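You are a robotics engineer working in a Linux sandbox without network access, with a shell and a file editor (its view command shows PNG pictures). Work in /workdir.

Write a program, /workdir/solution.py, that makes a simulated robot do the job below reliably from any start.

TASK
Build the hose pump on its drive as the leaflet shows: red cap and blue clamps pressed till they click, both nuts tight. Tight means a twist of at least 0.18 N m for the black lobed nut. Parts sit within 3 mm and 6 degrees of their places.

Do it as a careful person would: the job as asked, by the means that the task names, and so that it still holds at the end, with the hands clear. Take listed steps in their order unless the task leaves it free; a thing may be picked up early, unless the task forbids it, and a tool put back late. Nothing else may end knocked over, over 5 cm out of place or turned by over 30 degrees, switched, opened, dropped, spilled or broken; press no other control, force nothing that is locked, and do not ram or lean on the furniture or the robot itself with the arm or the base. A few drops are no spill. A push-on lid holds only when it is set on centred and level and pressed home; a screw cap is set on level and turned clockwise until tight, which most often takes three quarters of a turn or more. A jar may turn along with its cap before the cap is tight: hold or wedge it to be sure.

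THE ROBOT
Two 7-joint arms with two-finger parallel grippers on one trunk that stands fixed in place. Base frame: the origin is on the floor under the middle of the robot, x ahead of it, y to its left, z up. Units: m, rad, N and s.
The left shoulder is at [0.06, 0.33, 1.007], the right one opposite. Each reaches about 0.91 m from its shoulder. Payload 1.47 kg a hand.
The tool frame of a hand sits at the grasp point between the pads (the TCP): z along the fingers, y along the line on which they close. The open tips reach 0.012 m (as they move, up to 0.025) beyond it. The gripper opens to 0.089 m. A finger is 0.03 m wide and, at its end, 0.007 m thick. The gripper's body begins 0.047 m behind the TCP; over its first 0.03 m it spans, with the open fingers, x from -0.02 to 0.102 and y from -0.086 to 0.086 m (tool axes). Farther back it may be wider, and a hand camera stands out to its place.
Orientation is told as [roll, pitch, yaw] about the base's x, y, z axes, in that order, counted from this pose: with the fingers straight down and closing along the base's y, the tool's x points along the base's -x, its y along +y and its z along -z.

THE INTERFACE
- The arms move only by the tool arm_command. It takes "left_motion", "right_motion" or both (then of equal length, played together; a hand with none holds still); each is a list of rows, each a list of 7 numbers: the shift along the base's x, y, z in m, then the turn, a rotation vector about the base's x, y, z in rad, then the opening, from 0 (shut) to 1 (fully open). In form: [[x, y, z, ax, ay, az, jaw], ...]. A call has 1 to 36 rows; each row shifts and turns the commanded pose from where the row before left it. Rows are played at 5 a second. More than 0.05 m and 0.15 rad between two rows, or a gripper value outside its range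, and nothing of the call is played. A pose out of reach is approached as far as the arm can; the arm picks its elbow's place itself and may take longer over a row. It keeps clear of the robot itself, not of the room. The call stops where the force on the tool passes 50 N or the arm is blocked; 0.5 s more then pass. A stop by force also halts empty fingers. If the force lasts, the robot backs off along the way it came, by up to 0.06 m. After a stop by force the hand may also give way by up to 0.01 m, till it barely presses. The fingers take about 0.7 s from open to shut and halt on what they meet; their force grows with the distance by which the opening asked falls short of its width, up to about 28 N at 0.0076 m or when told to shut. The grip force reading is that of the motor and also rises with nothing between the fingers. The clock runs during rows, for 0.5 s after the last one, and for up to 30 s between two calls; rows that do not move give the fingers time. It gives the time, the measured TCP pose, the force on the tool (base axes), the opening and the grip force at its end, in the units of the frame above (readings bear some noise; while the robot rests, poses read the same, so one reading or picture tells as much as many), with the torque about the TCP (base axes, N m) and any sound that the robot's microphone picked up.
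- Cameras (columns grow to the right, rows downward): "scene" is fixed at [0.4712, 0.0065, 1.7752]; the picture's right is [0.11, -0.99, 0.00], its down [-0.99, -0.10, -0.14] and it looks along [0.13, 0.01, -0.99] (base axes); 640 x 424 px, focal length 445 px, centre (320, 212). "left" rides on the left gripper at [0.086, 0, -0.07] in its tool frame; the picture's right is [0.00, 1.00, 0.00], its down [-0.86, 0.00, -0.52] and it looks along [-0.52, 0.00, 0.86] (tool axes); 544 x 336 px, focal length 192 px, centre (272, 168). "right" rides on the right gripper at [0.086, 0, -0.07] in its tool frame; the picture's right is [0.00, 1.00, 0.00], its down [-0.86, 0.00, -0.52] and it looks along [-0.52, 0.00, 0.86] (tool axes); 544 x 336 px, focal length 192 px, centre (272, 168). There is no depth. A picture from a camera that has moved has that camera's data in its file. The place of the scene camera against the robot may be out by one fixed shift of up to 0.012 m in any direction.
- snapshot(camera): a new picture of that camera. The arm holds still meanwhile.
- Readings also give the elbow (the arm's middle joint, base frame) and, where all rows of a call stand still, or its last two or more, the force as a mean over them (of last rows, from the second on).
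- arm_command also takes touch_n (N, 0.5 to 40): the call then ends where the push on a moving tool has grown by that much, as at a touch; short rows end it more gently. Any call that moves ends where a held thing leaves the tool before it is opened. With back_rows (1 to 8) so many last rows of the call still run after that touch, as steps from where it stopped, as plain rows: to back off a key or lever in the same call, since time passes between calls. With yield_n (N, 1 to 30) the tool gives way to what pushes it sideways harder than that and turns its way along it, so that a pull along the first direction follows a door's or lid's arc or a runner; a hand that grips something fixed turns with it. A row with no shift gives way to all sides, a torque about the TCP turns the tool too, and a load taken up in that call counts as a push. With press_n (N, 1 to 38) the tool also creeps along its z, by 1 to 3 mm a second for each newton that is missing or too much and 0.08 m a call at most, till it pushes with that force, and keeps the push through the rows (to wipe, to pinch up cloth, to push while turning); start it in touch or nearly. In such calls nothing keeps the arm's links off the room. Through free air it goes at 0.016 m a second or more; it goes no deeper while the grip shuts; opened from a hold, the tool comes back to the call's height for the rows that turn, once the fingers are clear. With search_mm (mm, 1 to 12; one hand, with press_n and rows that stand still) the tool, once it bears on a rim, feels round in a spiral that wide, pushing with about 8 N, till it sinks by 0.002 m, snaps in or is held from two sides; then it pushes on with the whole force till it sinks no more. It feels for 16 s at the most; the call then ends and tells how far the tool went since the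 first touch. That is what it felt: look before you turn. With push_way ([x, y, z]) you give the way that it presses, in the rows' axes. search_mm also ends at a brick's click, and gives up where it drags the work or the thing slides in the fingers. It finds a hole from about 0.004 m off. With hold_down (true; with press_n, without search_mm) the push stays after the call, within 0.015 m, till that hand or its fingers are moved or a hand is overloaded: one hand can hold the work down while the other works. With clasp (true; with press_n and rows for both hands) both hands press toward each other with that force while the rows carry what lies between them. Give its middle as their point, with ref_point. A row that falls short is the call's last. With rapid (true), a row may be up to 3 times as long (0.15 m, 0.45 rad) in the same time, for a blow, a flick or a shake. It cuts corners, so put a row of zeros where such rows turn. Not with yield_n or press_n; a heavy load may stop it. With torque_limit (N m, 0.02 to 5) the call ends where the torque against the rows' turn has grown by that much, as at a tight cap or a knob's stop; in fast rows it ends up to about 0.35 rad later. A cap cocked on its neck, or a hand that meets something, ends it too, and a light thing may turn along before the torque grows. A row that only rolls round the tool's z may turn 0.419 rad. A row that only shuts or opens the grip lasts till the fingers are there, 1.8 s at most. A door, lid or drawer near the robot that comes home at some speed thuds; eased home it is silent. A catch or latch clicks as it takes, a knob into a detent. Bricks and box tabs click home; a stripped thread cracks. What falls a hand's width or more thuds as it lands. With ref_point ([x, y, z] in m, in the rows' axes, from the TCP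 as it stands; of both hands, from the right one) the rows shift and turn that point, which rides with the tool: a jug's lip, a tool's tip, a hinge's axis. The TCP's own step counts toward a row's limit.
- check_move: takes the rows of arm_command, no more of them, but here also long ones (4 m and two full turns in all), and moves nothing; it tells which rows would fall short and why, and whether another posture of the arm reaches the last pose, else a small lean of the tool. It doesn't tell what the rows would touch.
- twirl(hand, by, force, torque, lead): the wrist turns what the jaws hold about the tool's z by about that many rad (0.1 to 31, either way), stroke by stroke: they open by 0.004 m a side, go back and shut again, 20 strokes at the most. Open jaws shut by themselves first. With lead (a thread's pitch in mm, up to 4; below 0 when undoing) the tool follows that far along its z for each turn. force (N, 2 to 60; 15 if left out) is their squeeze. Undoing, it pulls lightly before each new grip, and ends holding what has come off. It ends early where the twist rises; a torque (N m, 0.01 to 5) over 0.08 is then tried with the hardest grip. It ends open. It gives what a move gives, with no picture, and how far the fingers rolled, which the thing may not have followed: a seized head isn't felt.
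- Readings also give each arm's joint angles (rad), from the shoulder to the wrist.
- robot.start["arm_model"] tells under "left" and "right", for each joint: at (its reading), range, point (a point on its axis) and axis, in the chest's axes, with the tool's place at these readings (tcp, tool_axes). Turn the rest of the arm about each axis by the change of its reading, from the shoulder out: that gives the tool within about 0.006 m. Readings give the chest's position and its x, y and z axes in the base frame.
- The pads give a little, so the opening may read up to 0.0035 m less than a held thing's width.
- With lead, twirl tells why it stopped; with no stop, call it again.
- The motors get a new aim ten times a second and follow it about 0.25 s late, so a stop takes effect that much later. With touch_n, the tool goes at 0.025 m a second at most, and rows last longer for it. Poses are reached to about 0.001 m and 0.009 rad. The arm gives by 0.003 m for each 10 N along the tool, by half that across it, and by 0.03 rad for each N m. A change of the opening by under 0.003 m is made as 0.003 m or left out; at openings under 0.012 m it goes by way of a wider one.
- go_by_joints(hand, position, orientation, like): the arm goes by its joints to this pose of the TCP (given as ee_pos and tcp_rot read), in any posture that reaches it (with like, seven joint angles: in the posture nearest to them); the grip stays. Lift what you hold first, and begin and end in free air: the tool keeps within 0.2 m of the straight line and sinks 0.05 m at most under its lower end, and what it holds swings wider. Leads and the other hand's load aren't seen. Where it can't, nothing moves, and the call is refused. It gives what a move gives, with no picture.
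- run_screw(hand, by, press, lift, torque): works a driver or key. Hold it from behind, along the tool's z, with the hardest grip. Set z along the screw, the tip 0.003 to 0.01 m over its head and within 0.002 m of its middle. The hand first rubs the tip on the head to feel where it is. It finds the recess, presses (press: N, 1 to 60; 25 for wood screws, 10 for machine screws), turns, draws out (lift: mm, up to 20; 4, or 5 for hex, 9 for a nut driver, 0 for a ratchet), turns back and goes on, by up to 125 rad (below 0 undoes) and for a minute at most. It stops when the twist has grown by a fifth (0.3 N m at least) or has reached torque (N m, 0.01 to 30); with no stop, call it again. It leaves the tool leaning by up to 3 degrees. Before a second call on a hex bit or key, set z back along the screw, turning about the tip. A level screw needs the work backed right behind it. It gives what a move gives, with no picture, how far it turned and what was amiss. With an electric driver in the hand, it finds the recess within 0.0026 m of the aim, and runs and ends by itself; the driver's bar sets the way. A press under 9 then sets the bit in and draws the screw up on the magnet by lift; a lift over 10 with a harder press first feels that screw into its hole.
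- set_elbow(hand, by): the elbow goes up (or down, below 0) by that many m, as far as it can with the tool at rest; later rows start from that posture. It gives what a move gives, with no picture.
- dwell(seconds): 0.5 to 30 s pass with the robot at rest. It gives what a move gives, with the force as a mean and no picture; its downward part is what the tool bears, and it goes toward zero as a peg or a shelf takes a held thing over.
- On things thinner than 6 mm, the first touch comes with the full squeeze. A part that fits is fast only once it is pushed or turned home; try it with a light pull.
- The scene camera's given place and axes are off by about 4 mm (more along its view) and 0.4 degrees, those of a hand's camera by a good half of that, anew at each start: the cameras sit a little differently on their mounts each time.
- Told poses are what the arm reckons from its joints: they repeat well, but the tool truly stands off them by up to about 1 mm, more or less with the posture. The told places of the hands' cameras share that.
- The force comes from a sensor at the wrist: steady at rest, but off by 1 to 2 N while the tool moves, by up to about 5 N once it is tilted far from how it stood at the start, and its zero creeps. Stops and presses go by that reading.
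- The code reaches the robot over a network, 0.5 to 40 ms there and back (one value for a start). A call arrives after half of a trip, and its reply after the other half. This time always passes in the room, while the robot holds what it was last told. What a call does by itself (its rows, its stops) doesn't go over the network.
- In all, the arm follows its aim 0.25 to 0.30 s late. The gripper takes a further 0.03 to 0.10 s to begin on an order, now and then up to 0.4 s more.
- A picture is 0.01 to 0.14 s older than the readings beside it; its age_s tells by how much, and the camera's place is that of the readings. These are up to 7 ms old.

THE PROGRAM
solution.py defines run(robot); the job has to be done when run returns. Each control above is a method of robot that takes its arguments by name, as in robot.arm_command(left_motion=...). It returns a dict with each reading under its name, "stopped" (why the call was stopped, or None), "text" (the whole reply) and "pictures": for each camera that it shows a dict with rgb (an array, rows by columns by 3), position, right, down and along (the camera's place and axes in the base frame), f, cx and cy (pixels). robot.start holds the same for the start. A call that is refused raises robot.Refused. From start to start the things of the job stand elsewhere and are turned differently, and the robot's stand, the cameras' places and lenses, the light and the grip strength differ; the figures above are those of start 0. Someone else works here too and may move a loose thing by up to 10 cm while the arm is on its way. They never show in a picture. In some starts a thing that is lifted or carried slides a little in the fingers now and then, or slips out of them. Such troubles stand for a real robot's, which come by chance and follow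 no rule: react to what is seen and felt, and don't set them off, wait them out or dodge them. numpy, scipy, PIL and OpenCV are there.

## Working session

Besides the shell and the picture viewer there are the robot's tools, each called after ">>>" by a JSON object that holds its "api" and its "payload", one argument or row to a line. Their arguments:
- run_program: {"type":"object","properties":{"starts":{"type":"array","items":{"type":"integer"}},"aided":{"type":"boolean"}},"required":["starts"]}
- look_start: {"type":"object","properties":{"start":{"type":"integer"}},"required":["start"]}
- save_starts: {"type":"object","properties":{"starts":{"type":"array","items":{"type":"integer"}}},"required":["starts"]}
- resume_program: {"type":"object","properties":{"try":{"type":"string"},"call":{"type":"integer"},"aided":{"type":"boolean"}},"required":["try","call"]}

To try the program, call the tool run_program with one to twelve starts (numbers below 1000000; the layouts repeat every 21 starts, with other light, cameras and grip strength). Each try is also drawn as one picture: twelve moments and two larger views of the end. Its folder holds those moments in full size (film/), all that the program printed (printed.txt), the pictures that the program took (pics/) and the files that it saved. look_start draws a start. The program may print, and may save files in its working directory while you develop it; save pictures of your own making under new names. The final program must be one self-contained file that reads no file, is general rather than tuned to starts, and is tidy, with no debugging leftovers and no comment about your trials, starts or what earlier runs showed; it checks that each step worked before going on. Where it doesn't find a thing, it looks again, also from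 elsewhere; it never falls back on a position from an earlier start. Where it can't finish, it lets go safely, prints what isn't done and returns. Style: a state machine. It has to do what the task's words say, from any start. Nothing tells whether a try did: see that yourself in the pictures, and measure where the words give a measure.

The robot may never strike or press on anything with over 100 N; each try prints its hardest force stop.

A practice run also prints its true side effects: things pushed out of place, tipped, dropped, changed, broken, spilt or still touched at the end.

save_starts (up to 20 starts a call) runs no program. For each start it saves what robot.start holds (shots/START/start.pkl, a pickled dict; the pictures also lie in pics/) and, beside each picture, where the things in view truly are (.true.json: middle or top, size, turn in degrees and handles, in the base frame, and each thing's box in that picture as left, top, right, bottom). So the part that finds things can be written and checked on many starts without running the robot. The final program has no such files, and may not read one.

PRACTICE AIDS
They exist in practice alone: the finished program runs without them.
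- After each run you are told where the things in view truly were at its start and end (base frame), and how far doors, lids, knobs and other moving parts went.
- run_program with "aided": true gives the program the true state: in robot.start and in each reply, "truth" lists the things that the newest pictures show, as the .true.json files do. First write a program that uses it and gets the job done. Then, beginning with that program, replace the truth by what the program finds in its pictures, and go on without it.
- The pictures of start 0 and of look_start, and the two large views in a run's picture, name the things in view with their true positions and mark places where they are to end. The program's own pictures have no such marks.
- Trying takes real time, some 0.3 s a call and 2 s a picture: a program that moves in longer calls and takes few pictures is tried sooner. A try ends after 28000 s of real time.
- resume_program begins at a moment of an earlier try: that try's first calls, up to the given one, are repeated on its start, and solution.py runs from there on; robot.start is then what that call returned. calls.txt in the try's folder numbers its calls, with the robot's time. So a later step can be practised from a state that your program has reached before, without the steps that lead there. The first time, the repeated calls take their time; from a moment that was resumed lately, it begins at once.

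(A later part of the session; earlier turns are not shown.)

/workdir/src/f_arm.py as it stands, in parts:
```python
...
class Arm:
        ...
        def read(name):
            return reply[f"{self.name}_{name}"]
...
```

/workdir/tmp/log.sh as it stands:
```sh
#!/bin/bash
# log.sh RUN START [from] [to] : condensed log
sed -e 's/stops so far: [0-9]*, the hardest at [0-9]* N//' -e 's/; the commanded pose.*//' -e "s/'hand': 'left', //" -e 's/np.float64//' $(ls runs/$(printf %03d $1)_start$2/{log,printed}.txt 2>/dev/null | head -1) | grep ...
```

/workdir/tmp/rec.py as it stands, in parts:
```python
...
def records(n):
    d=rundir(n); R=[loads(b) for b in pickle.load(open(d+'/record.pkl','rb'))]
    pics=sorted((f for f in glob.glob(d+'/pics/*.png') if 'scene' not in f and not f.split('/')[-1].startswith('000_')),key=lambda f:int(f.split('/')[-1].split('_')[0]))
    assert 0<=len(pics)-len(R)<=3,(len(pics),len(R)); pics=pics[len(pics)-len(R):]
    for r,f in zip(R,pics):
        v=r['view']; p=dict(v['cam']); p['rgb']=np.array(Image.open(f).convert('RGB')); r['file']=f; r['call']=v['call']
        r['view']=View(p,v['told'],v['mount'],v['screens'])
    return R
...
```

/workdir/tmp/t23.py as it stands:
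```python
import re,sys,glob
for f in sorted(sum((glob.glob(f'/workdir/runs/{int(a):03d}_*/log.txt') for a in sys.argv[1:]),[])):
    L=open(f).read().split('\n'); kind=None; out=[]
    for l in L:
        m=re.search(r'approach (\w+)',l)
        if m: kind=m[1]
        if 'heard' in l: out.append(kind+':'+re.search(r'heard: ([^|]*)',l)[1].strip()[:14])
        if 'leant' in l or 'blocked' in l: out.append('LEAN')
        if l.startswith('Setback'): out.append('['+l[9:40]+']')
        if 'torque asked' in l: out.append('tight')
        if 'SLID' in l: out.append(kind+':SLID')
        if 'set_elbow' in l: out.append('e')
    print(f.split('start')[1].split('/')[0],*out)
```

>>> {"api": "run_program", "payload": {
  "starts": [201,202,203,205,209],
  "aided": true
}}

```text
start 201: the program ran to its end; ended at 1196 s after 504 calls; force stops 0; side effects: none; picture: runs/027_start201/film.png
truly, at the start (base frame, m): pump drive middle [0.726, 0.131, 0.796], turned 152.0 degrees; cream pump track middle [0.654, 0.464, 0.758], turned -72.0 degrees; black pump rotor middle [0.496, 0.391, 0.756], turned -39.0 degrees; orange roller middle [0.613, 0.262, 0.75], turned -179.0 degrees; orange roller middle [0.545, 0.268, 0.75], turned -21.0 degrees; orange roller middle [0.677, 0.275, 0.75], turned 98.0 degrees; orange roller middle [0.496, 0.283, 0.75], turned 66.0 degrees; silver rotor plate middle [0.497, 0.513, 0.749], turned 86.0 degrees; clear pump cover middle [0.801, -0.121, 0.754], turned -47.0 degrees; blue tube clamp middle [0.538, 0.153, 0.746], turned -50.0 degrees; black lobed nut middle [0.469, 0.133, 0.748], turned 103.0 degrees; blue tube clamp middle [0.589, 0.103, 0.746], turned 1.0 degrees; black lobed nut middle [0.598, -0.27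, 0.748], turned 137.0 degrees; red rotor cap middle [0.475, -0.037, 0.747], turned 154.0 degrees
truly, at the end (base frame, m): pump drive middle [0.654, 0.13, 0.796], turned 153.0 degrees; cream pump track middle [0.648, 0.12, 0.816], turned 153.0 degrees; black pump rotor middle [0.652, 0.126, 0.816], turned -25.0 degrees; clear pump cover middle [0.648, 0.12, 0.848], turned 153.0 degrees; blue tube clamp middle [0.65, 0.19, 0.815], turned 153.0 degrees; black lobed nut middle [0.596, 0.155, 0.848], turned 171.0 degrees; blue tube clamp middle [0.704, 0.163, 0.815], turned -27.0 degrees; black lobed nut middle [0.708, 0.098, 0.848], turned -131.0 degrees
Setback: the part slipped out of the fingers.
calls 504 sim 1196.1 real 2167

start 202: the program ran to its end; ended at 1483 s after 626 calls; force stops 0; side effects: none; picture: runs/027_start202/film.png
truly, at the start (base frame, m): pump drive middle [0.834, 0.061, 0.796], turned -9.0 degrees; cream pump track middle [0.766, 0.33, 0.758], turned -27.0 degrees; black pump rotor middle [0.597, 0.293, 0.756], turned 53.0 degrees; orange roller middle [0.741, 0.172, 0.75], turned -93.0 degrees; orange roller middle [0.672, 0.12, 0.75], turned 110.0 degrees; orange roller middle [0.645, -0.207, 0.75], turned -162.0 degrees; orange roller middle [0.735, -0.343, 0.75], turned 114.0 degrees; silver rotor plate middle [0.664, 0.478, 0.749], turned 93.0 degrees; clear pump cover middle [0.84, -0.147, 0.754], turned -142.0 degrees; blue tube clamp middle [0.671, -0.029, 0.746], turned -66.0 degrees; black lobed nut middle [0.672, -0.327, 0.748], turned 151.0 degrees; blue tube clamp middle [0.605, 0.147, 0.746], turned -171.0 degrees; black lobed nut middle [0.729, -0.27, 0.748], turned 175.0 degrees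; red rotor cap middle [0.654, -0.08, 0.747], turned 129.0 degrees
truly, at the end (base frame, m): pump drive middle [0.641, 0.097, 0.796], turned -7.0 degrees; cream pump track middle [0.643, 0.108, 0.816], turned -6.0 degrees; black pump rotor middle [0.641, 0.101, 0.816], turned -5.0 degrees; orange roller middle [0.66, 0.079, 0.815], turned 136.0 degrees; silver rotor plate middle [0.642, 0.101, 0.834], turned 84.0 degrees; clear pump cover middle [0.642, 0.108, 0.848], turned -7.0 degrees; blue tube clamp middle [0.605, 0.049, 0.815], turned 173.0 degrees; black lobed nut middle [0.704, 0.094, 0.848], turned 117.0 degrees; blue tube clamp middle [0.665, 0.042, 0.815], turned 173.0 degrees; black lobed nut middle [0.579, 0.108, 0.848], turned -83.0 degrees
Setback: the left arm was stopped: out of reach.
calls 626 sim 1482.8 real 2425

start 203: the program ran to its end; ended at 1945 s after 798 calls; force stops 0; side effects: none; picture: runs/027_start203/film.png
truly, at the start (base frame, m): pump drive middle [0.682, 0.3, 0.796], turned 113.0 degrees; cream pump track middle [0.89, 0.378, 0.758], turned 106.0 degrees; black pump rotor middle [0.75, 0.456, 0.756], turned -176.0 degrees; orange roller middle [0.641, -0.08, 0.75], turned -11.0 degrees; orange roller middle [0.668, 0.104, 0.75], turned -163.0 degrees; orange roller middle [0.554, 0.296, 0.75], turned -124.0 degrees; orange roller middle [0.732, -0.111, 0.75], turned 49.0 degrees; silver rotor plate middle [0.646, 0.481, 0.749], turned 92.0 degrees; clear pump cover middle [0.827, -0.022, 0.754], turned 174.0 degrees; blue tube clamp middle [0.674, 0.05, 0.746], turned -25.0 degrees; black lobed nut middle [0.674, -0.013, 0.748], turned 142.0 degrees; blue tube clamp middle [0.625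, -0.131, 0.746], turned 69.0 degrees; black lobed nut middle [0.557, 0.182, 0.748], turned -2.0 degrees; red rotor cap middle [0.603, 0.172, 0.747], turned -84.0 degrees
truly, at the end (base frame, m): pump drive middle [0.681, 0.301, 0.796], turned 114.0 degrees; cream pump track middle [0.67, 0.297, 0.816], turned 114.0 degrees; black pump rotor middle [0.677, 0.299, 0.816], turned -159.0 degrees; clear pump cover middle [0.67, 0.297, 0.848], turned 114.0 degrees; blue tube clamp middle [0.716, 0.349, 0.815], turned 114.0 degrees; black lobed nut middle [0.703, 0.241, 0.848], turned -76.0 degrees; blue tube clamp middle [0.741, 0.294, 0.815], turned 114.0 degrees; black lobed nut middle [0.652, 0.357, 0.848], turned 11.0 degrees; red rotor cap middle [0.693, 0.343, 0.805], turned 30.0 degrees
Setback: the cover did not go into its seat. / Setback: the cover did not go into its seat. / Setback: the cover did not go into its seat. / Setback: the cover did not go into its seat. / Setback: the part slipped out of the fingers. / Setback: the left arm was stopped: stopped in row 1 (left hand): the h / Setback: the cover did not go into its seat. / Setback: the cover did not go into its seat. / Setback: the cover did not go into its seat. / Setback: the cover did not go into its seat. / Set
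calls 798 sim 1945.3 real 4243

start 205: the program ran to its end; ended at 1259 s after 506 calls; force stops 0; side effects: none; picture: runs/027_start205/film.png
truly, at the start (base frame, m): pump drive middle [0.714, 0.028, 0.796], turned -5.0 degrees; cream pump track middle [0.701, 0.22, 0.758], turned 157.0 degrees; black pump rotor middle [0.477, 0.265, 0.756], turned -120.0 degrees; orange roller middle [0.577, 0.191, 0.75], turned 120.0 degrees; orange roller middle [0.57, 0.128, 0.75], turned -10.0 degrees; orange roller middle [0.541, 0.011, 0.75], turned 52.0 degrees; orange roller middle [0.591, -0.346, 0.75], turned 89.0 degrees; silver rotor plate middle [0.534, 0.42, 0.749], turned -135.0 degrees; clear pump cover middle [0.79, -0.129, 0.754], turned 161.0 degrees; blue tube clamp middle [0.637, -0.244, 0.746], turned -88.0 degrees; black lobed nut middle [0.485, 0.073, 0.748], turned 51.0 degrees; blue tube clamp middle [0.673, -0.349, 0.746], turned 62.0 degrees; black lobed nut middle [0.727, -0.246, 0.748], turned -68.0 degrees; red rotor cap middle [0.491, -0.305, 0.747], turned -27.0 degrees
truly, at the end (base frame, m): pump drive middle [0.617, 0.048, 0.796], turned -3.0 degrees; cream pump track middle [0.617, 0.06, 0.816], turned -3.0 degrees; black pump rotor middle [0.617, 0.053, 0.816], turned -96.0 degrees; orange roller middle [0.635, 0.03, 0.815], turned 30.0 degrees; silver rotor plate middle [0.617, 0.053, 0.834], turned 175.0 degrees; clear pump cover middle [0.618, 0.06, 0.848], turned -3.0 degrees; blue tube clamp middle [0.644, -0.005, 0.815], turned 177.0 degrees; black lobed nut middle [0.68, 0.049, 0.848], turned 114.0 degrees; blue tube clamp middle [0.584, -0.002, 0.815], turned -3.0 degrees; black lobed nut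 middle [0.554, 0.056, 0.848], turned -102.0 degrees
Setback: the fingers missed the roller.
calls 506 sim 1258.6 real 2088

start 209: the program ran to its end; ended at 1155 s after 464 calls; force stops 0; side effects: none; picture: runs/027_start209/film.png
truly, at the start (base frame, m): pump drive middle [0.693, 0.065, 0.796], turned -21.0 degrees; cream pump track middle [0.713, 0.287, 0.758], turned 132.0 degrees; black pump rotor middle [0.525, 0.317, 0.756], turned 114.0 degrees; orange roller middle [0.465, -0.151, 0.75], turned 142.0 degrees; orange roller middle [0.526, 0.18, 0.75], turned 42.0 degrees; orange roller middle [0.494, -0.059, 0.75], turned -114.0 degrees; orange roller middle [0.569, -0.102, 0.75], turned -26.0 degrees; silver rotor plate middle [0.7, 0.486, 0.749], turned -13.0 degrees; clear pump cover middle [0.647, -0.196, 0.754], turned 164.0 degrees; blue tube clamp middle [0.638, -0.086, 0.746], turned -39.0 degrees; black lobed nut middle [0.557, 0.001, 0.748], turned -16.0 degrees; blue tube clamp middle [0.469, -0.201, 0.746], turned 96.0 degrees; black lobed nut middle [0.473, -0.289, 0.748], turned 122.0 degrees; red rotor cap middle [0.582, -0.375, 0.747], turned 84.0 degrees
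truly, at the end (base frame, m): pump drive middle [0.63, 0.089, 0.796], turned -20.0 degrees; cream pump track middle [0.633, 0.099, 0.816], turned -20.0 degrees; black pump rotor middle [0.631, 0.092, 0.816], turned 159.0 degrees; orange roller middle [0.643, 0.066, 0.815], turned 125.0 degrees; orange roller middle [0.605, 0.081, 0.815], turned -33.0 degrees; silver rotor plate middle [0.631, 0.092, 0.834], turned -111.0 degrees; clear pump cover middle [0.634, 0.099, 0.848], turned -20.0 degrees; blue tube clamp middle [0.64, 0.029, 0.815], turned 159.0 degrees; black lobed nut middle [0.69, 0.071, 0.848], turned -33.0 degrees; blue tube clamp middle [0.583, 0.05, 0.815], turned -20.0 degrees; black lobed nut middle [0.572, 0.114, 0.848], turned -145.0 degrees
Setback: the fingers met something at the track.
calls 464 sim 1154.7 real 2038
```

```bash
cd /workdir; python tmp/t23.py 27; tmp/log.sh 27 203 | grep -n "approach cap"; tmp/log.sh 27 203 | sed -n '/approach cap/,/approach clamp/p' | head -70
```

```text
201 cap:snap clamp:snap e clamp:snap [the part slipped out of the fin] tight tight
202 cap:snap [the left arm was stopped: out o] e clamp:snap e clamp:snap e tight tight
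203 cap:snap e clamp:snap e clamp:snap [the cover did not go into its s] cover:SLID [the cover did not go into its s] cover:SLID cover:SLID [the cover did not go into its s] cover:SLID [the cover did not go into its s] cover:SLID [the part slipped out of the fin] [the left arm was stopped: stopp] cover:SLID [the cover did not go into its s] cover:SLID [the cover did not go into its s] cover:SLID [the cover did not go into its s] cover:SLID cover:SLID [the cover did not go into its s] cover:SLID [the cover did not go into its s] cover:SLID tight [the part slipped out of the fin] nut:thud [the nut is no longer between th] tight
205 [the fingers missed the roller.] cap:snap clamp:snap clamp:snap tight tight
209 cap:snap e e e clamp:snap clamp:snap [the fingers met something at th] tight tight
105:#45 call 156 t=275 approach cap (602.3 173.1 740.0 y-1.8) left tilt 0 twist 14 -> seat
#45 call 156 t=275 approach cap (602.3 173.1 740.0 y-1.8) left tilt 0 twist 14 -> seat
      refine (603.0 172.1 740.0 y4.1) 0.70 TRUE[ 0.  -0.1  0.5] tilt 0
#46 call 160 t=282 grasp 
   [162] 286s l 10 {'touch_n': 6} p=[603.  172.4 768.4] F=[ 0.3  0.  -0.4] Tz=0.00 w=31.9 
      noted [-0.41  0.15 -0.32] [ 0.01 -0.13  0.03] elbow short 2 
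#47 call 164 t=288 align 
      hold  [0. 0. 0.] [0. 0. 0.] TRUE[ 0.1  0.3 -0.9] tilt 0
      hold  [0. 0. 0.] [0. 0. 0.] TRUE[-0.1 -0.2 -0.7] tilt 0
      hold  [0. 0. 0.] [0. 0. 0.] TRUE[-0.1 -0.1 -0.6] tilt 0
#48 call 173 t=298 insert 
   [174] 301s l 16 {'touch_n': 5} p=[678.1 298.8 878.9] F=[ 0.6  0.  -0.5] Tz=0.00 w=16.8 TOUCH 11
      off seat [[0.18 0.05 7.5 ] [-0.51  0.06 -0.27]]
   [175] 310s l 5 {'press_n': 12, 'search_mm': 3} p=[677.3 298.2 872.9] F=[0.3 0.4 1. ] Tz=0.00 w=16.8 the left tool went since the first touch: [-0.0008, -0.0004, 0.0] | stopped in row 5 (left hand):
      off seat [[-0.62 -0.55  1.5 ] [ 0.35 -1.89 -0.26]]
#49 call 176 t=311 press 
   [179] 317s l 11 {'touch_n': 3} p=[678.7 298.7 882.7] F=[0.6 0.1 0.4] Tz=0.00 w=0.0 TOUCH 8
   [180] 319s l 8 {'press_n': 10, 'yield_n': 4} p=[678.7 298.9 882.4] F=[-1.5  0.8  9.1] Tz=0.00 w=0.0 
   [181] 321s l 8 {'press_n': 18, 'yield_n': 4} p=[678.2 298.8 882.1] F=[-2.   0.8 17. ] Tz=0.00 w=0.0 
   [182] 323s l 8 {'press_n': 25, 'yield_n': 4} p=[678.2 298.9 881.3] F=[-4.3  0.4 24.9] Tz=0.01 w=0.0 heard: snap
#50 call 182 t=323 leave 
#52 call 183 t=325 approach clamp (673.5 48.5 740.0 y155.2) left tilt 0 twist 90 -> (660.0 90.0 739.8 y90.0)
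```

```bash
cd /workdir; tmp/log.sh 27 203 | sed -n '/approach track/,$p' | grep -v "^#.*\(take_stock\|search\|survey\|measure_drive\|grasp\)" | head -75
```

```text
#82 call 304 t=563 approach track (898.4 379.5 740.0 y106.2) left tilt 30 twist -24 -> (698.8 557.4 740.0 y-170.0)
      refine (896.5 380.3 740.0 y106.2) 0.79 TRUE[-5.6 -2.3  0.3] tilt 0
   [312] 576s l 11 {'touch_n': 6} p=[872.9 338.3 789.6] F=[ 0.  -0.1  0. ] Tz=0.00 w=30.0 
      noted [ 2.36  0.4  -0.94] [-0.19 -0.32  1.67] elbow short 4 [ 0.03  1.25 -0.2   0.77  0.62  0.72 -0.78]
#84 call 314 t=578 set_down 
      hold  [-0.1  -0.2   0.25] [0.16 0.11 0.15] TRUE[-1.3  3.8 -2.5] tilt 0
   [318] 588s l 16 {'touch_n': 3} p=[737.1 528.9 787.9] F=[0.4 0.9 0.5] Tz=-0.04 w=14.8 TOUCH 16
#86 call 320 t=591 approach track (698.9 557.9 740.0 y-170.0) left tilt 0 twist 77 -> seat
      refine (699.6 557.6 740.0 y-170.4) 0.81 TRUE[ 1.6 -3.2  0.3] tilt 0
   [326] 602s l 11 {'touch_n': 6} p=[646.3 578.7 784.3] F=[ 0.2  0.2 -0.2] Tz=-0.01 w=27.2 
      noted [ 0.25  0.05 -1.14] [-0.34 -0.33  0.1 ] elbow short 45 
#88 call 328 t=604 align 
      hold  [-0.12 -0.09 -0.12] [ 0.25  0.08 -0.13] TRUE[-8.2 -1.4 -1. ] tilt 1
      hold  [-0.03  0.04 -0.02] [ 0.09 -0.06  0.12] TRUE[-7.6 -1.3 -0.4] tilt 0
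      hold  [-0.01  0.01  0.  ] [ 0.04  0.02 -0.01] TRUE[-8.1 -0.5 -0. ] tilt 1
#89 call 337 t=616 insert 
   [338] 623s l 30 {'touch_n': 5} p=[685.6 355.9 842.5] F=[ 0.8  0.1 -0.2] Tz=0.01 w=12.0 TOUCH 30
      off seat [[0.28 0.5  0.03] [-0.21  0.05  0.08]]
      seated True [[-0.05  0.35  1.17] [0.03 0.13 0.3 ]] 0.73 height 0.0 TRUE[-8.1 -2.2  0.3] tilt 0
#90 call 340 t=624 leave 
#92 call 341 t=627 approach cover (827.1 -17.8 740.0 y172.6) right tilt 38 twist 0 -> (696.1 116.6 740.0 y-150.0)
      refine (827.6 -15.5 740.0 y173.8) 0.66 TRUE[-0.7 -1.5 -0. ] tilt 0
   [351] 650s r 10 {'touch_n': 6} p=[823.2 -17.6 777.3] F=[ 0.7  0.1 -0.7] Tz=0.01 w=50.4 
      noted [ 0.59 -0.2  -1.5 ] [0.46 0.88 0.39] elbow short 8 [ 0.2   1.23  0.32  0.99 -0.55  0.32  0.26]
#94 call 353 t=651 set_down 
      hold  [0.52 0.12 0.23] [-0.07 -1.04 -0.25] TRUE[-2.9  8.4 -3.2] tilt 1
   [357] 661s r 15 {'touch_n': 3} p=[693.6 111.3 777.7] F=[ 1.4 -0.3  0.3] Tz=0.09 w=34.7 TOUCH 15
#96 call 359 t=664 approach cover (696.0 115.7 740.0 y-150.0) left tilt 0 twist 4 -> seat
      refine (695.3 116.7 740.0 y-149.9) 0.69 TRUE[ 4.7 -9.4  1. ] tilt 0
   [366] 684s l 11 {'touch_n': 6} p=[695.6 116.8 772.9] F=[ 0.4  0.3 -0.3] Tz=0.00 w=50.4 
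      noted [ 0.14  0.45 -1.49] [ 0.68 -0.19  0.28] elbow short 5 
#98 call 368 t=685 align 
      hold  [0.38 0.12 0.18] [ 0.23 -0.54 -0.03] TRUE[ 5.6  6.4 -0.5] tilt 1
      hold  [0.01 0.01 0.01] [ 0.05 -0.04  0.08] TRUE[ 4.7  5.9 -0.5] tilt 1
      hold  [ 0.03 -0.03  0.01] [-0.06 -0.04 -0.09] TRUE[ 5.1  6.  -0.9] tilt 1
#99 call 377 t=696 insert 
   [378] 700s l 18 {'touch_n': 5} p=[679.1 299.9 877.1] F=[ 0.1 -0.1  0. ] Tz=-0.03 w=34.4 TOUCH 13
      off seat [[ 0.5  0.4 10.3] [-0.06 -0.02  0.12]]
   [379] 714s l 5 {'press_n': 12, 'search_mm': 3} p=[678.8 298.7 876.4] F=[0.3 0.  1. ] Tz=0.00 w=34.4 the left tool went since the first touch: [-0.0001, -0.0009, -0.0006] | stopped in row 5 (left ha
      off seat [[ 0.2 -0.8  9.6] [ 1.79 -0.46  2.12]]
   [380] 716s l 6 {'touch_n': 8} p=[678.8 298.6 876.5] F=[0.3 0.3 0.7] Tz=0.00 w=34.4 TOUCH 4
      off seat [[ 0.2 -0.9  9.7] [ 1.79 -0.46  2.12]]
#100 call 380 t=716 withdraw 
Setback: the cover did not go into its seat.
#101 call 381 t=718 recover 
      truth clear pump cover [0.673, 0.295, 0.901] 2
      truth red rotor cap [0.672, 0.319, 0.838] 180
#102 call 382 t=719 set_down 
      hold SLID [-0.44  0.33 -0.06] [ 0.08 -0.3   2.41] TRUE[ 4.4  4.6 -0.6] tilt 1
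   [386] 730s l 15 {'touch_n': 3} p=[662.5 542.5 773.2] F=[ 0.3  0.3 -0.1] Tz=0.01 w=34.4 TOUCH 15
#109 call 395 t=749 approach cover (663.5 543.8 740.9 y-104.6) left tilt 0 twist -4 -> seat
      refine (662.8 542.8 740.9 y-104.8) 0.66 TRUE[ 5.5 -1.8  0.4] tilt 0
   [401] 764s l 10 {'touch_n': 6} p=[662.8 541.9 774.5] F=[0.7 0.2 0. ] Tz=0.00 w=50.7 
      noted [-0.35  0.61 -0.34] [0.38 0.29 0.43] elbow short 30 
#111 call 403 t=765 align 
      hold  [ 0.85 -0.38 -0.13] [-0.21 -0.59 -0.4 ] TRUE[7.  4.2 0.1] tilt 1
      hold  [ 0.14 -0.15  0.02] [-0.18 -0.22 -0.25] TRUE[6.6 4.5 0.8] tilt 1
      hold  [ 0.01 -0.04 -0.  ] [-0.03 -0.01 -0.01] TRUE[6.8 4.4 0.2] tilt 2
#112 call 412 t=776 insert 
   [413] 779s l 18 {'touch_n': 5} p=[678.9 300.2 879.1] F=[ 0.1 -0.1 -0.1] Tz=0.02 w=34.7 TOUCH 12
      off seat [[ 0.01  0.11 11.84] [-0.1  -0.01 -0.01]]
   [414] 794s l 5 {'press_n': 12, 'search_mm': 3} p=[678.4 300.  877.2] F=[ 0.2 -0.3  0.6] Tz=0.01 w=34.7 the left tool went since the first touch: [-0.0005, -0.0002, -0.0014] | stopped in row 5 (left
      off seat [[-0.49 -0.09  9.94] [-0.2   0.51 -2.14]]
   [415] 795s l 6 {'touch_n': 8} p=[679.3 299.3 877.3] F=[ 0.  -0.2  0.9] Tz=0.01 w=34.7 TOUCH 5
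      off seat [[ 0.41 -0.79 10.04] [-0.2   0.51 -2.14]]
#113 call 415 t=795 withdraw 
Setback: the cover did not go into its seat.
#114 call 416 t=797 recover 
      truth clear pump cover [0.671, 0.296, 0.899] 4
      truth red rotor cap [0.674, 0.32, 0.838] 180
#115 call 417 t=798 set_down 
      hold SLID [-0.57  0.15  0.17] [-0.21 -2.81 -2.36] TRUE[-0.1 -0.3  0.6] tilt 5
   [421] 809s l 16 {'touch_n': 3} p=[660.6 539.4 773.9] F=[ 0.3  0.3 -0.4] Tz=0.00 w=34.7 TOUCH 15
#122 call 430 t=829 approach cover (662.2 541.5 741.4 y-89.4) left tilt 0 twist -4 -> seat
      refine (661.9 540.7 741.4 y-89.5) 0.66 TRUE[0.6 0.2 0.1] tilt 0
```

View /workdir/runs/027_start203/film.png

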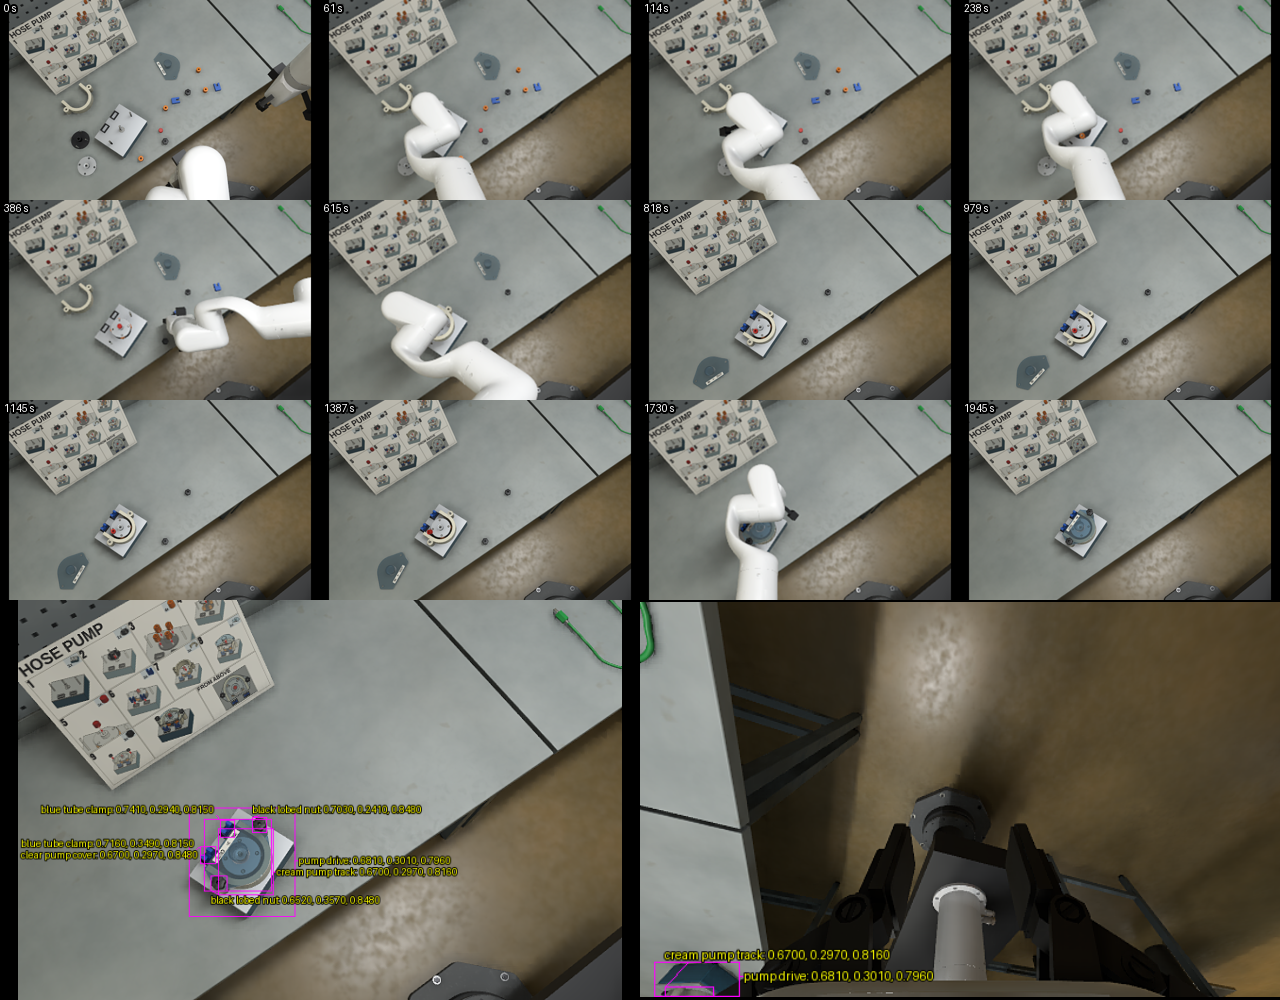

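```bash
cd /workdir; cat > tmp/sheet.py <<'E'
# sheet.py RUN START call_from call_to [arm] : contact sheet of the hand pictures
exec(open('/workdir/tmp/rec.py').read())
from PIL import ImageDraw
a=sys.argv; R=[r for r in records((int(a[1]),int(a[2]))) if int(a[3])<=r['call']<=int(a[4]) and (len(a)<6 or r['state'] in a[5:])]
n=len(R); c=4 if n>6 else 3; s=0.75 if c==4 else 1
w,h=int(544*s),int(336*s)
im=Image.new('RGB',(w*c,h*((n+c-1)//c)))
for i,r in enumerate(R):
    p=Image.open(r['file']).convert('RGB').resize((w,h)); ImageDraw.Draw(p).text((4,4),f"{r['call']} {r['state']} {r['arm']}",fill=(255,255,0)); im.paste(p,(w*(i%c),h*(i//c)))
im.save('/workdir/tmp/v1.png'); print(n)
E
python tmp/sheet.py 27 203 285 378 align insert
```

```text
13
```

View /workdir/tmp/v1.png

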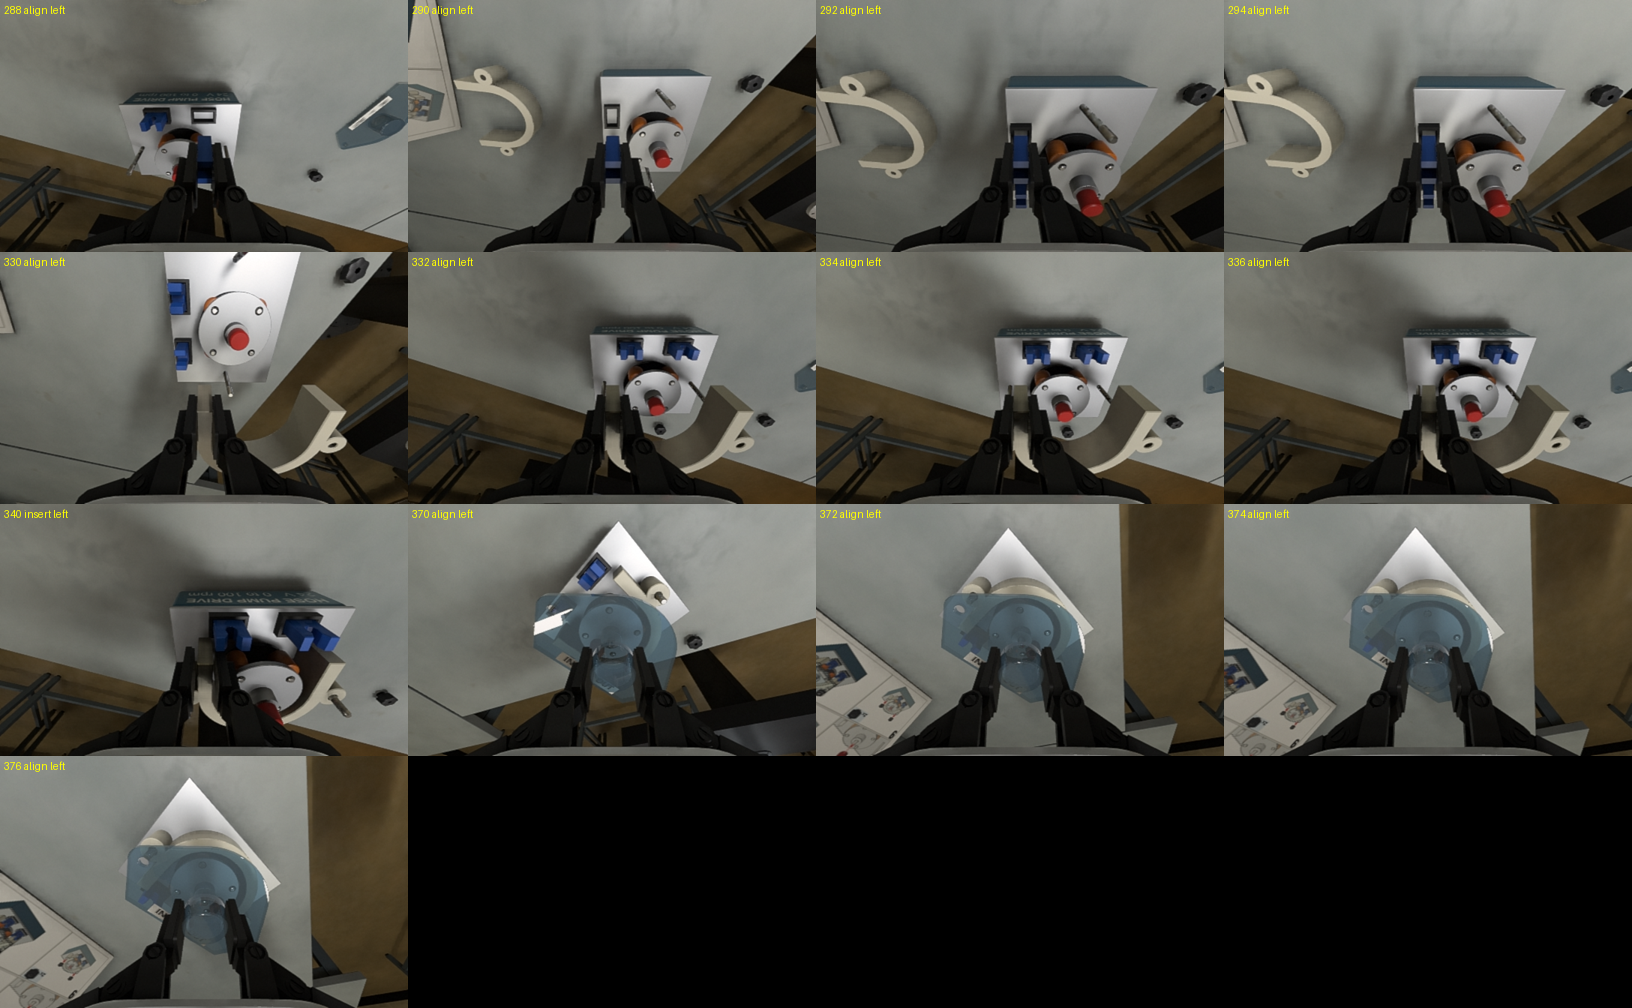

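```bash
cd /workdir; python tmp/sheet.py 27 203 340 369; sed -n 337,372p runs/027_start203/calls.txt | tr '\n' ';'
```

```text
8
337 616.3 s arm_command;338 623.0 s arm_command;339 624.1 s arm_command;340 624.1 s snapshot;341 627.0 s arm_command;342 631.9 s arm_command;343 634.2 s go_by_joints;344 640.5 s arm_command;345 642.1 s arm_command;346 644.0 s arm_command;347 644.0 s snapshot;348 646.0 s arm_command;349 646.0 s snapshot;350 647.2 s arm_command;351 649.8 s arm_command;352 650.9 s arm_command;353 650.9 s snapshot;354 656.0 s arm_command;355 656.0 s snapshot;356 657.3 s arm_command;357 660.7 s arm_command;358 661.9 s arm_command;359 663.6 s arm_command;360 671.4 s arm_command;361 678.0 s arm_command;362 678.0 s snapshot;363 679.9 s arm_command;364 679.9 s snapshot;365 681.1 s arm_command;366 683.9 s arm_command;367 685.0 s arm_command;368 685.0 s snapshot;369 690.3 s arm_command;370 690.3 s snapshot;371 692.3 s arm_command;372 692.3 s snapshot;
```

View /workdir/tmp/v1.png

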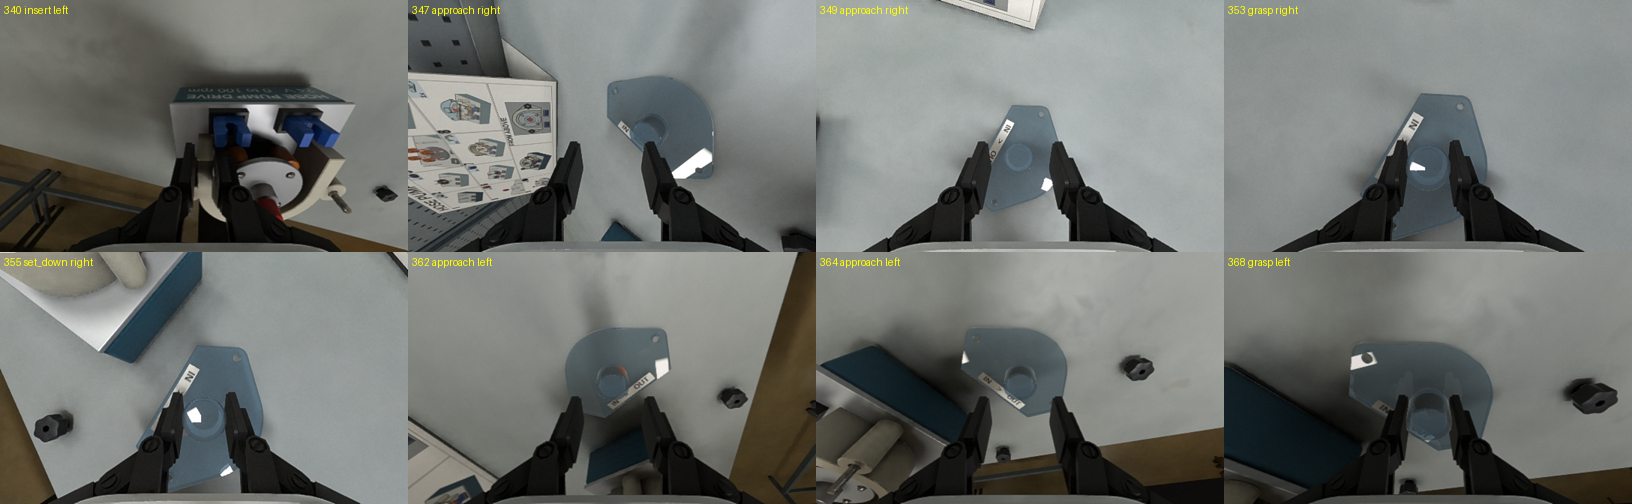

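```bash
cd /workdir; cat > tmp/peek.py <<'E'
import numpy as np
def tr(r):
    return [(t['name'],np.round(np.array(t['centre'])*1000,1).tolist(),t['tilt']) for t in r.get('truth',[]) if 'cap' in t['name']]
def run(robot):
    print(robot.start['left_ee_pos'],robot.start['left_contact_force'],robot.start.get('heard'),robot.start['stopped'])
    for c in ('left','scene'): print(c,tr(robot.snapshot(camera=c)))
E
cp tmp/peek.py solution.py
```

```text
(no output)
```

>>> {"api": "resume_program", "payload": {
  "try": "027_start203",
  "call": 343,
  "aided": true
}}

```text
start 203: the program ran to its end; ended at 634 s after 2 calls; force stops 0; side effects: none; picture: runs/028_start203/film.png
truly, at the start (base frame, m): pump drive middle [0.682, 0.3, 0.796], turned 113.0 degrees; cream pump track middle [0.89, 0.378, 0.758], turned 106.0 degrees; black pump rotor middle [0.75, 0.456, 0.756], turned -176.0 degrees; orange roller middle [0.641, -0.08, 0.75], turned -11.0 degrees; orange roller middle [0.668, 0.104, 0.75], turned -163.0 degrees; orange roller middle [0.554, 0.296, 0.75], turned -124.0 degrees; orange roller middle [0.732, -0.111, 0.75], turned 49.0 degrees; silver rotor plate middle [0.646, 0.481, 0.749], turned 92.0 degrees; clear pump cover middle [0.827, -0.022, 0.754], turned 174.0 degrees; blue tube clamp middle [0.674, 0.05, 0.746], turned -25.0 degrees; black lobed nut middle [0.674, -0.013, 0.748], turned 142.0 degrees; blue tube clamp middle [0.625, -0.131, 0.746], turned 69.0 degrees; black lobed nut middle [0.557, 0.182, 0.748], turned -2.0 degrees; red rotor cap middle [0.603, 0.172, 0.747], turned -84.0 degrees
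truly, at the end (base frame, m): pump drive middle [0.681, 0.301, 0.796], turned 114.0 degrees; cream pump track middle [0.671, 0.296, 0.816], turned 113.0 degrees; black pump rotor middle [0.678, 0.299, 0.816], turned -153.0 degrees; silver rotor plate middle [0.678, 0.299, 0.834], turned 117.0 degrees; clear pump cover middle [0.827, -0.022, 0.754], turned 174.0 degrees; blue tube clamp middle [0.717, 0.349, 0.815], turned 114.0 degrees; black lobed nut middle [0.674, -0.013, 0.748], turned 142.0 degrees; blue tube clamp middle [0.741, 0.294, 0.815], turned 113.0 degrees; black lobed nut middle [0.557, 0.182, 0.748], turned -2.0 degrees; red rotor cap middle [0.671, 0.319, 0.838], turned 7.0 degrees
[0.1964, 0.7057, 1.0066] [0.4, 0.2, -0.2] None None
left [('red rotor cap', [671.0, 319.0, 838.0], 180)]
scene [('red rotor cap', [671.0, 319.0, 838.0], 180)]
```

```bash
cd /workdir; cat > solution.py <<'E'
import numpy as np
def tr(r):
    return [(np.round(np.array(t['centre'])*1000,1).tolist(),t['tilt']) for t in r.get('truth',[]) if 'cap' in t['name']]
def run(robot):
    s=robot.start
    print(s['left_ee_pos'],s['left_tcp_rot'],s['left_contact_force'],s['left_width'],s.get('heard'),s['stopped'])
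    print(tr(robot.snapshot(camera='left')))
    j=s['left_width']/0.089
    for k in range(6):
        r=robot.arm_command(left_motion=[[0,0,0.005,0,0,0,j]]*2)
        print(r['left_ee_pos'],r['left_contact_force'],r.get('heard'),tr(robot.snapshot(camera='left')))
E
```

```text
(no output)
```

>>> {"api": "resume_program", "payload": {
  "try": "027_start203",
  "call": 340,
  "aided": true
}}

```text
start 203: the program ran to its end; ended at 630 s after 13 calls; force stops 0; side effects: none; picture: runs/029_start203/film.png
truly, at the start (base frame, m): pump drive middle [0.682, 0.3, 0.796], turned 113.0 degrees; cream pump track middle [0.89, 0.378, 0.758], turned 106.0 degrees; black pump rotor middle [0.75, 0.456, 0.756], turned -176.0 degrees; orange roller middle [0.641, -0.08, 0.75], turned -11.0 degrees; orange roller middle [0.668, 0.104, 0.75], turned -163.0 degrees; orange roller middle [0.554, 0.296, 0.75], turned -124.0 degrees; orange roller middle [0.732, -0.111, 0.75], turned 49.0 degrees; silver rotor plate middle [0.646, 0.481, 0.749], turned 92.0 degrees; clear pump cover middle [0.827, -0.022, 0.754], turned 174.0 degrees; blue tube clamp middle [0.674, 0.05, 0.746], turned -25.0 degrees; black lobed nut middle [0.674, -0.013, 0.748], turned 142.0 degrees; blue tube clamp middle [0.625, -0.131, 0.746], turned 69.0 degrees; black lobed nut middle [0.557, 0.182, 0.748], turned -2.0 degrees; red rotor cap middle [0.603, 0.172, 0.747], turned -84.0 degrees
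truly, at the end (base frame, m): pump drive middle [0.682, 0.3, 0.796], turned 113.0 degrees; cream pump track middle [0.671, 0.296, 0.816], turned 113.0 degrees; black pump rotor middle [0.678, 0.299, 0.816], turned -155.0 degrees; orange roller middle [0.65, 0.309, 0.815], turned -132.0 degrees; orange roller middle [0.687, 0.326, 0.815], turned 65.0 degrees; orange roller middle [0.705, 0.289, 0.815], turned 101.0 degrees; silver rotor plate middle [0.678, 0.298, 0.834], turned 114.0 degrees; clear pump cover middle [0.827, -0.022, 0.754], turned 174.0 degrees; blue tube clamp middle [0.717, 0.349, 0.815], turned 114.0 degrees; black lobed nut middle [0.674, -0.013, 0.748], turned 142.0 degrees; blue tube clamp middle [0.741, 0.294, 0.815], turned 113.0 degrees; black lobed nut middle [0.557, 0.182, 0.748], turned -2.0 degrees; red rotor cap middle [0.678, 0.299, 0.85], turned -95.0 degrees; pump leaflet middle [1.084, 0.248, 0.873], turned -87.0 degrees
[0.6856, 0.3562, 0.8425] [0.004, 0.005, -2.733] [0.9, 0.9, -0.3] 0.0165 None None
[([678.0, 299.0, 850.0], 0)]
[0.6853, 0.3555, 0.8526] [0.3, 0.1, -0.4] None [([678.0, 299.0, 850.0], 0)]
[0.6858, 0.3557, 0.8631] [0.4, 0.1, -0.4] None [([678.0, 299.0, 850.0], 0)]
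[0.6856, 0.3553, 0.873] [0.5, 0.0, -0.4] None [([678.0, 299.0, 850.0], 0)]
[0.6858, 0.3554, 0.8831] [0.3, 0.0, -0.4] None [([678.0, 299.0, 850.0], 0)]
[0.6858, 0.3554, 0.8925] [0.6, 0.1, -0.2] None [([678.0, 299.0, 850.0], 0)]
[0.6855, 0.3557, 0.9023] [0.2, 0.0, -0.3] None [([678.0, 299.0, 850.0], 0)]
```

```bash
cd /workdir; cp tmp/peek.py solution.py; sed -i "s/robot.start\['stopped'\])/robot.start['stopped'],robot.start['left_joint angles'],robot.start['left_elbow'])/" solution.py; cp solution.py tmp/peek.py
```

```text
(no output)
```

>>> {"api": "resume_program", "payload": {
  "try": "027_start203",
  "call": 341,
  "aided": true
}}

```text
start 203: the program ran to its end; ended at 627 s after 2 calls; force stops 0; side effects: none; picture: runs/030_start203/film.png
truly, at the start (base frame, m): pump drive middle [0.682, 0.3, 0.796], turned 113.0 degrees; cream pump track middle [0.89, 0.378, 0.758], turned 106.0 degrees; black pump rotor middle [0.75, 0.456, 0.756], turned -176.0 degrees; orange roller middle [0.641, -0.08, 0.75], turned -11.0 degrees; orange roller middle [0.668, 0.104, 0.75], turned -163.0 degrees; orange roller middle [0.554, 0.296, 0.75], turned -124.0 degrees; orange roller middle [0.732, -0.111, 0.75], turned 49.0 degrees; silver rotor plate middle [0.646, 0.481, 0.749], turned 92.0 degrees; clear pump cover middle [0.827, -0.022, 0.754], turned 174.0 degrees; blue tube clamp middle [0.674, 0.05, 0.746], turned -25.0 degrees; black lobed nut middle [0.674, -0.013, 0.748], turned 142.0 degrees; blue tube clamp middle [0.625, -0.131, 0.746], turned 69.0 degrees; black lobed nut middle [0.557, 0.182, 0.748], turned -2.0 degrees; red rotor cap middle [0.603, 0.172, 0.747], turned -84.0 degrees
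truly, at the end (base frame, m): pump drive middle [0.681, 0.301, 0.796], turned 114.0 degrees; cream pump track middle [0.671, 0.296, 0.816], turned 113.0 degrees; black pump rotor middle [0.678, 0.299, 0.816], turned -153.0 degrees; orange roller middle [0.687, 0.326, 0.815], turned 66.0 degrees; orange roller middle [0.705, 0.29, 0.815], turned 103.0 degrees; silver rotor plate middle [0.678, 0.299, 0.834], turned 117.0 degrees; clear pump cover middle [0.827, -0.022, 0.754], turned 174.0 degrees; blue tube clamp middle [0.717, 0.349, 0.815], turned 114.0 degrees; black lobed nut middle [0.674, -0.013, 0.748], turned 142.0 degrees; blue tube clamp middle [0.741, 0.294, 0.815], turned 113.0 degrees; black lobed nut middle [0.557, 0.182, 0.748], turned -2.0 degrees; red rotor cap middle [0.671, 0.319, 0.838], turned 7.0 degrees; pump leaflet middle [1.084, 0.248, 0.873], turned -87.0 degrees
[0.6861, 0.3553, 0.9029] [0.4, -0.1, -0.5] pop None [0.489, 0.721, -0.766, 1.398, 0.513, 1.218, 0.084] [0.2731, 0.2581, 1.2019]
left [('red rotor cap', [671.0, 319.0, 838.0], 180)]
scene [('red rotor cap', [671.0, 319.0, 838.0], 180)]
```

```bash
cd /workdir; cat > solution.py <<'E'
import numpy as np
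def tr(r):
    return [(np.round(np.array(t['centre'])*1000,1).tolist(),t['tilt']) for t in r.get('truth',[]) if 'cap' in t['name']]
def sh(r): print(r['time'],r['left_ee_pos'],r['left_tcp_rot'],r['left_contact_force'],r['left_width'],r.get('heard'),r['left_joint angles'],r['left_elbow'])
def run(robot):
    s=robot.start; sh(s)
    j=s['left_width']/0.089
    r=robot.arm_command(left_motion=[[0,0,d/1000,0,0,0,j] for d in (4.5,10.5,15,15,10.5,4.5,0)]); sh(r)
    print([l for l in r['text'].split('\n') if not l.startswith(('left_','right_','chest'))])
    print(tr(robot.snapshot(camera='left')))
E
```

```text
(no output)
```

>>> {"api": "resume_program", "payload": {
  "try": "027_start203",
  "call": 340,
  "aided": true
}}

```text
start 203: the program ran to its end; ended at 626 s after 2 calls; force stops 0; side effects: none; picture: runs/031_start203/film.png
truly, at the start (base frame, m): pump drive middle [0.682, 0.3, 0.796], turned 113.0 degrees; cream pump track middle [0.89, 0.378, 0.758], turned 106.0 degrees; black pump rotor middle [0.75, 0.456, 0.756], turned -176.0 degrees; orange roller middle [0.641, -0.08, 0.75], turned -11.0 degrees; orange roller middle [0.668, 0.104, 0.75], turned -163.0 degrees; orange roller middle [0.554, 0.296, 0.75], turned -124.0 degrees; orange roller middle [0.732, -0.111, 0.75], turned 49.0 degrees; silver rotor plate middle [0.646, 0.481, 0.749], turned 92.0 degrees; clear pump cover middle [0.827, -0.022, 0.754], turned 174.0 degrees; blue tube clamp middle [0.674, 0.05, 0.746], turned -25.0 degrees; black lobed nut middle [0.674, -0.013, 0.748], turned 142.0 degrees; blue tube clamp middle [0.625, -0.131, 0.746], turned 69.0 degrees; black lobed nut middle [0.557, 0.182, 0.748], turned -2.0 degrees; red rotor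 cap middle [0.603, 0.172, 0.747], turned -84.0 degrees
truly, at the end (base frame, m): pump drive middle [0.682, 0.3, 0.796], turned 113.0 degrees; cream pump track middle [0.671, 0.296, 0.816], turned 113.0 degrees; black pump rotor middle [0.678, 0.299, 0.816], turned -155.0 degrees; orange roller middle [0.688, 0.326, 0.815], turned 64.0 degrees; orange roller middle [0.705, 0.289, 0.815], turned 100.0 degrees; silver rotor plate middle [0.678, 0.299, 0.834], turned 114.0 degrees; clear pump cover middle [0.827, -0.022, 0.754], turned 174.0 degrees; blue tube clamp middle [0.717, 0.349, 0.815], turned 114.0 degrees; black lobed nut middle [0.674, -0.013, 0.748], turned 142.0 degrees; blue tube clamp middle [0.741, 0.294, 0.815], turned 113.0 degrees; black lobed nut middle [0.557, 0.182, 0.748], turned -2.0 degrees; red rotor cap middle [0.678, 0.299, 0.851], turned -78.0 degrees; pump leaflet middle [1.084, 0.248, 0.873], turned -87.0 degrees
624.1 [0.6858, 0.3562, 0.8426] [0.004, 0.005, -2.733] [0.9, 0.9, -0.3] 0.0165 None [0.49, 0.792, -0.74, 1.468, 0.572, 1.098, 0.045] [0.2851, 0.2501, 1.1849]
626.1 [0.6856, 0.3553, 0.9023] [0.004, 0.005, -2.733] [0.2, -0.1, -0.3] 0.0165 pop [0.49, 0.721, -0.766, 1.4, 0.513, 1.216, 0.084] [0.2731, 0.2582, 1.202]
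['time: 626.1', "left joints allow a turn about the tool's z of: [3.491, -3.142]", 'heard: pop']
[([678.0, 299.0, 851.0], 0)]
```

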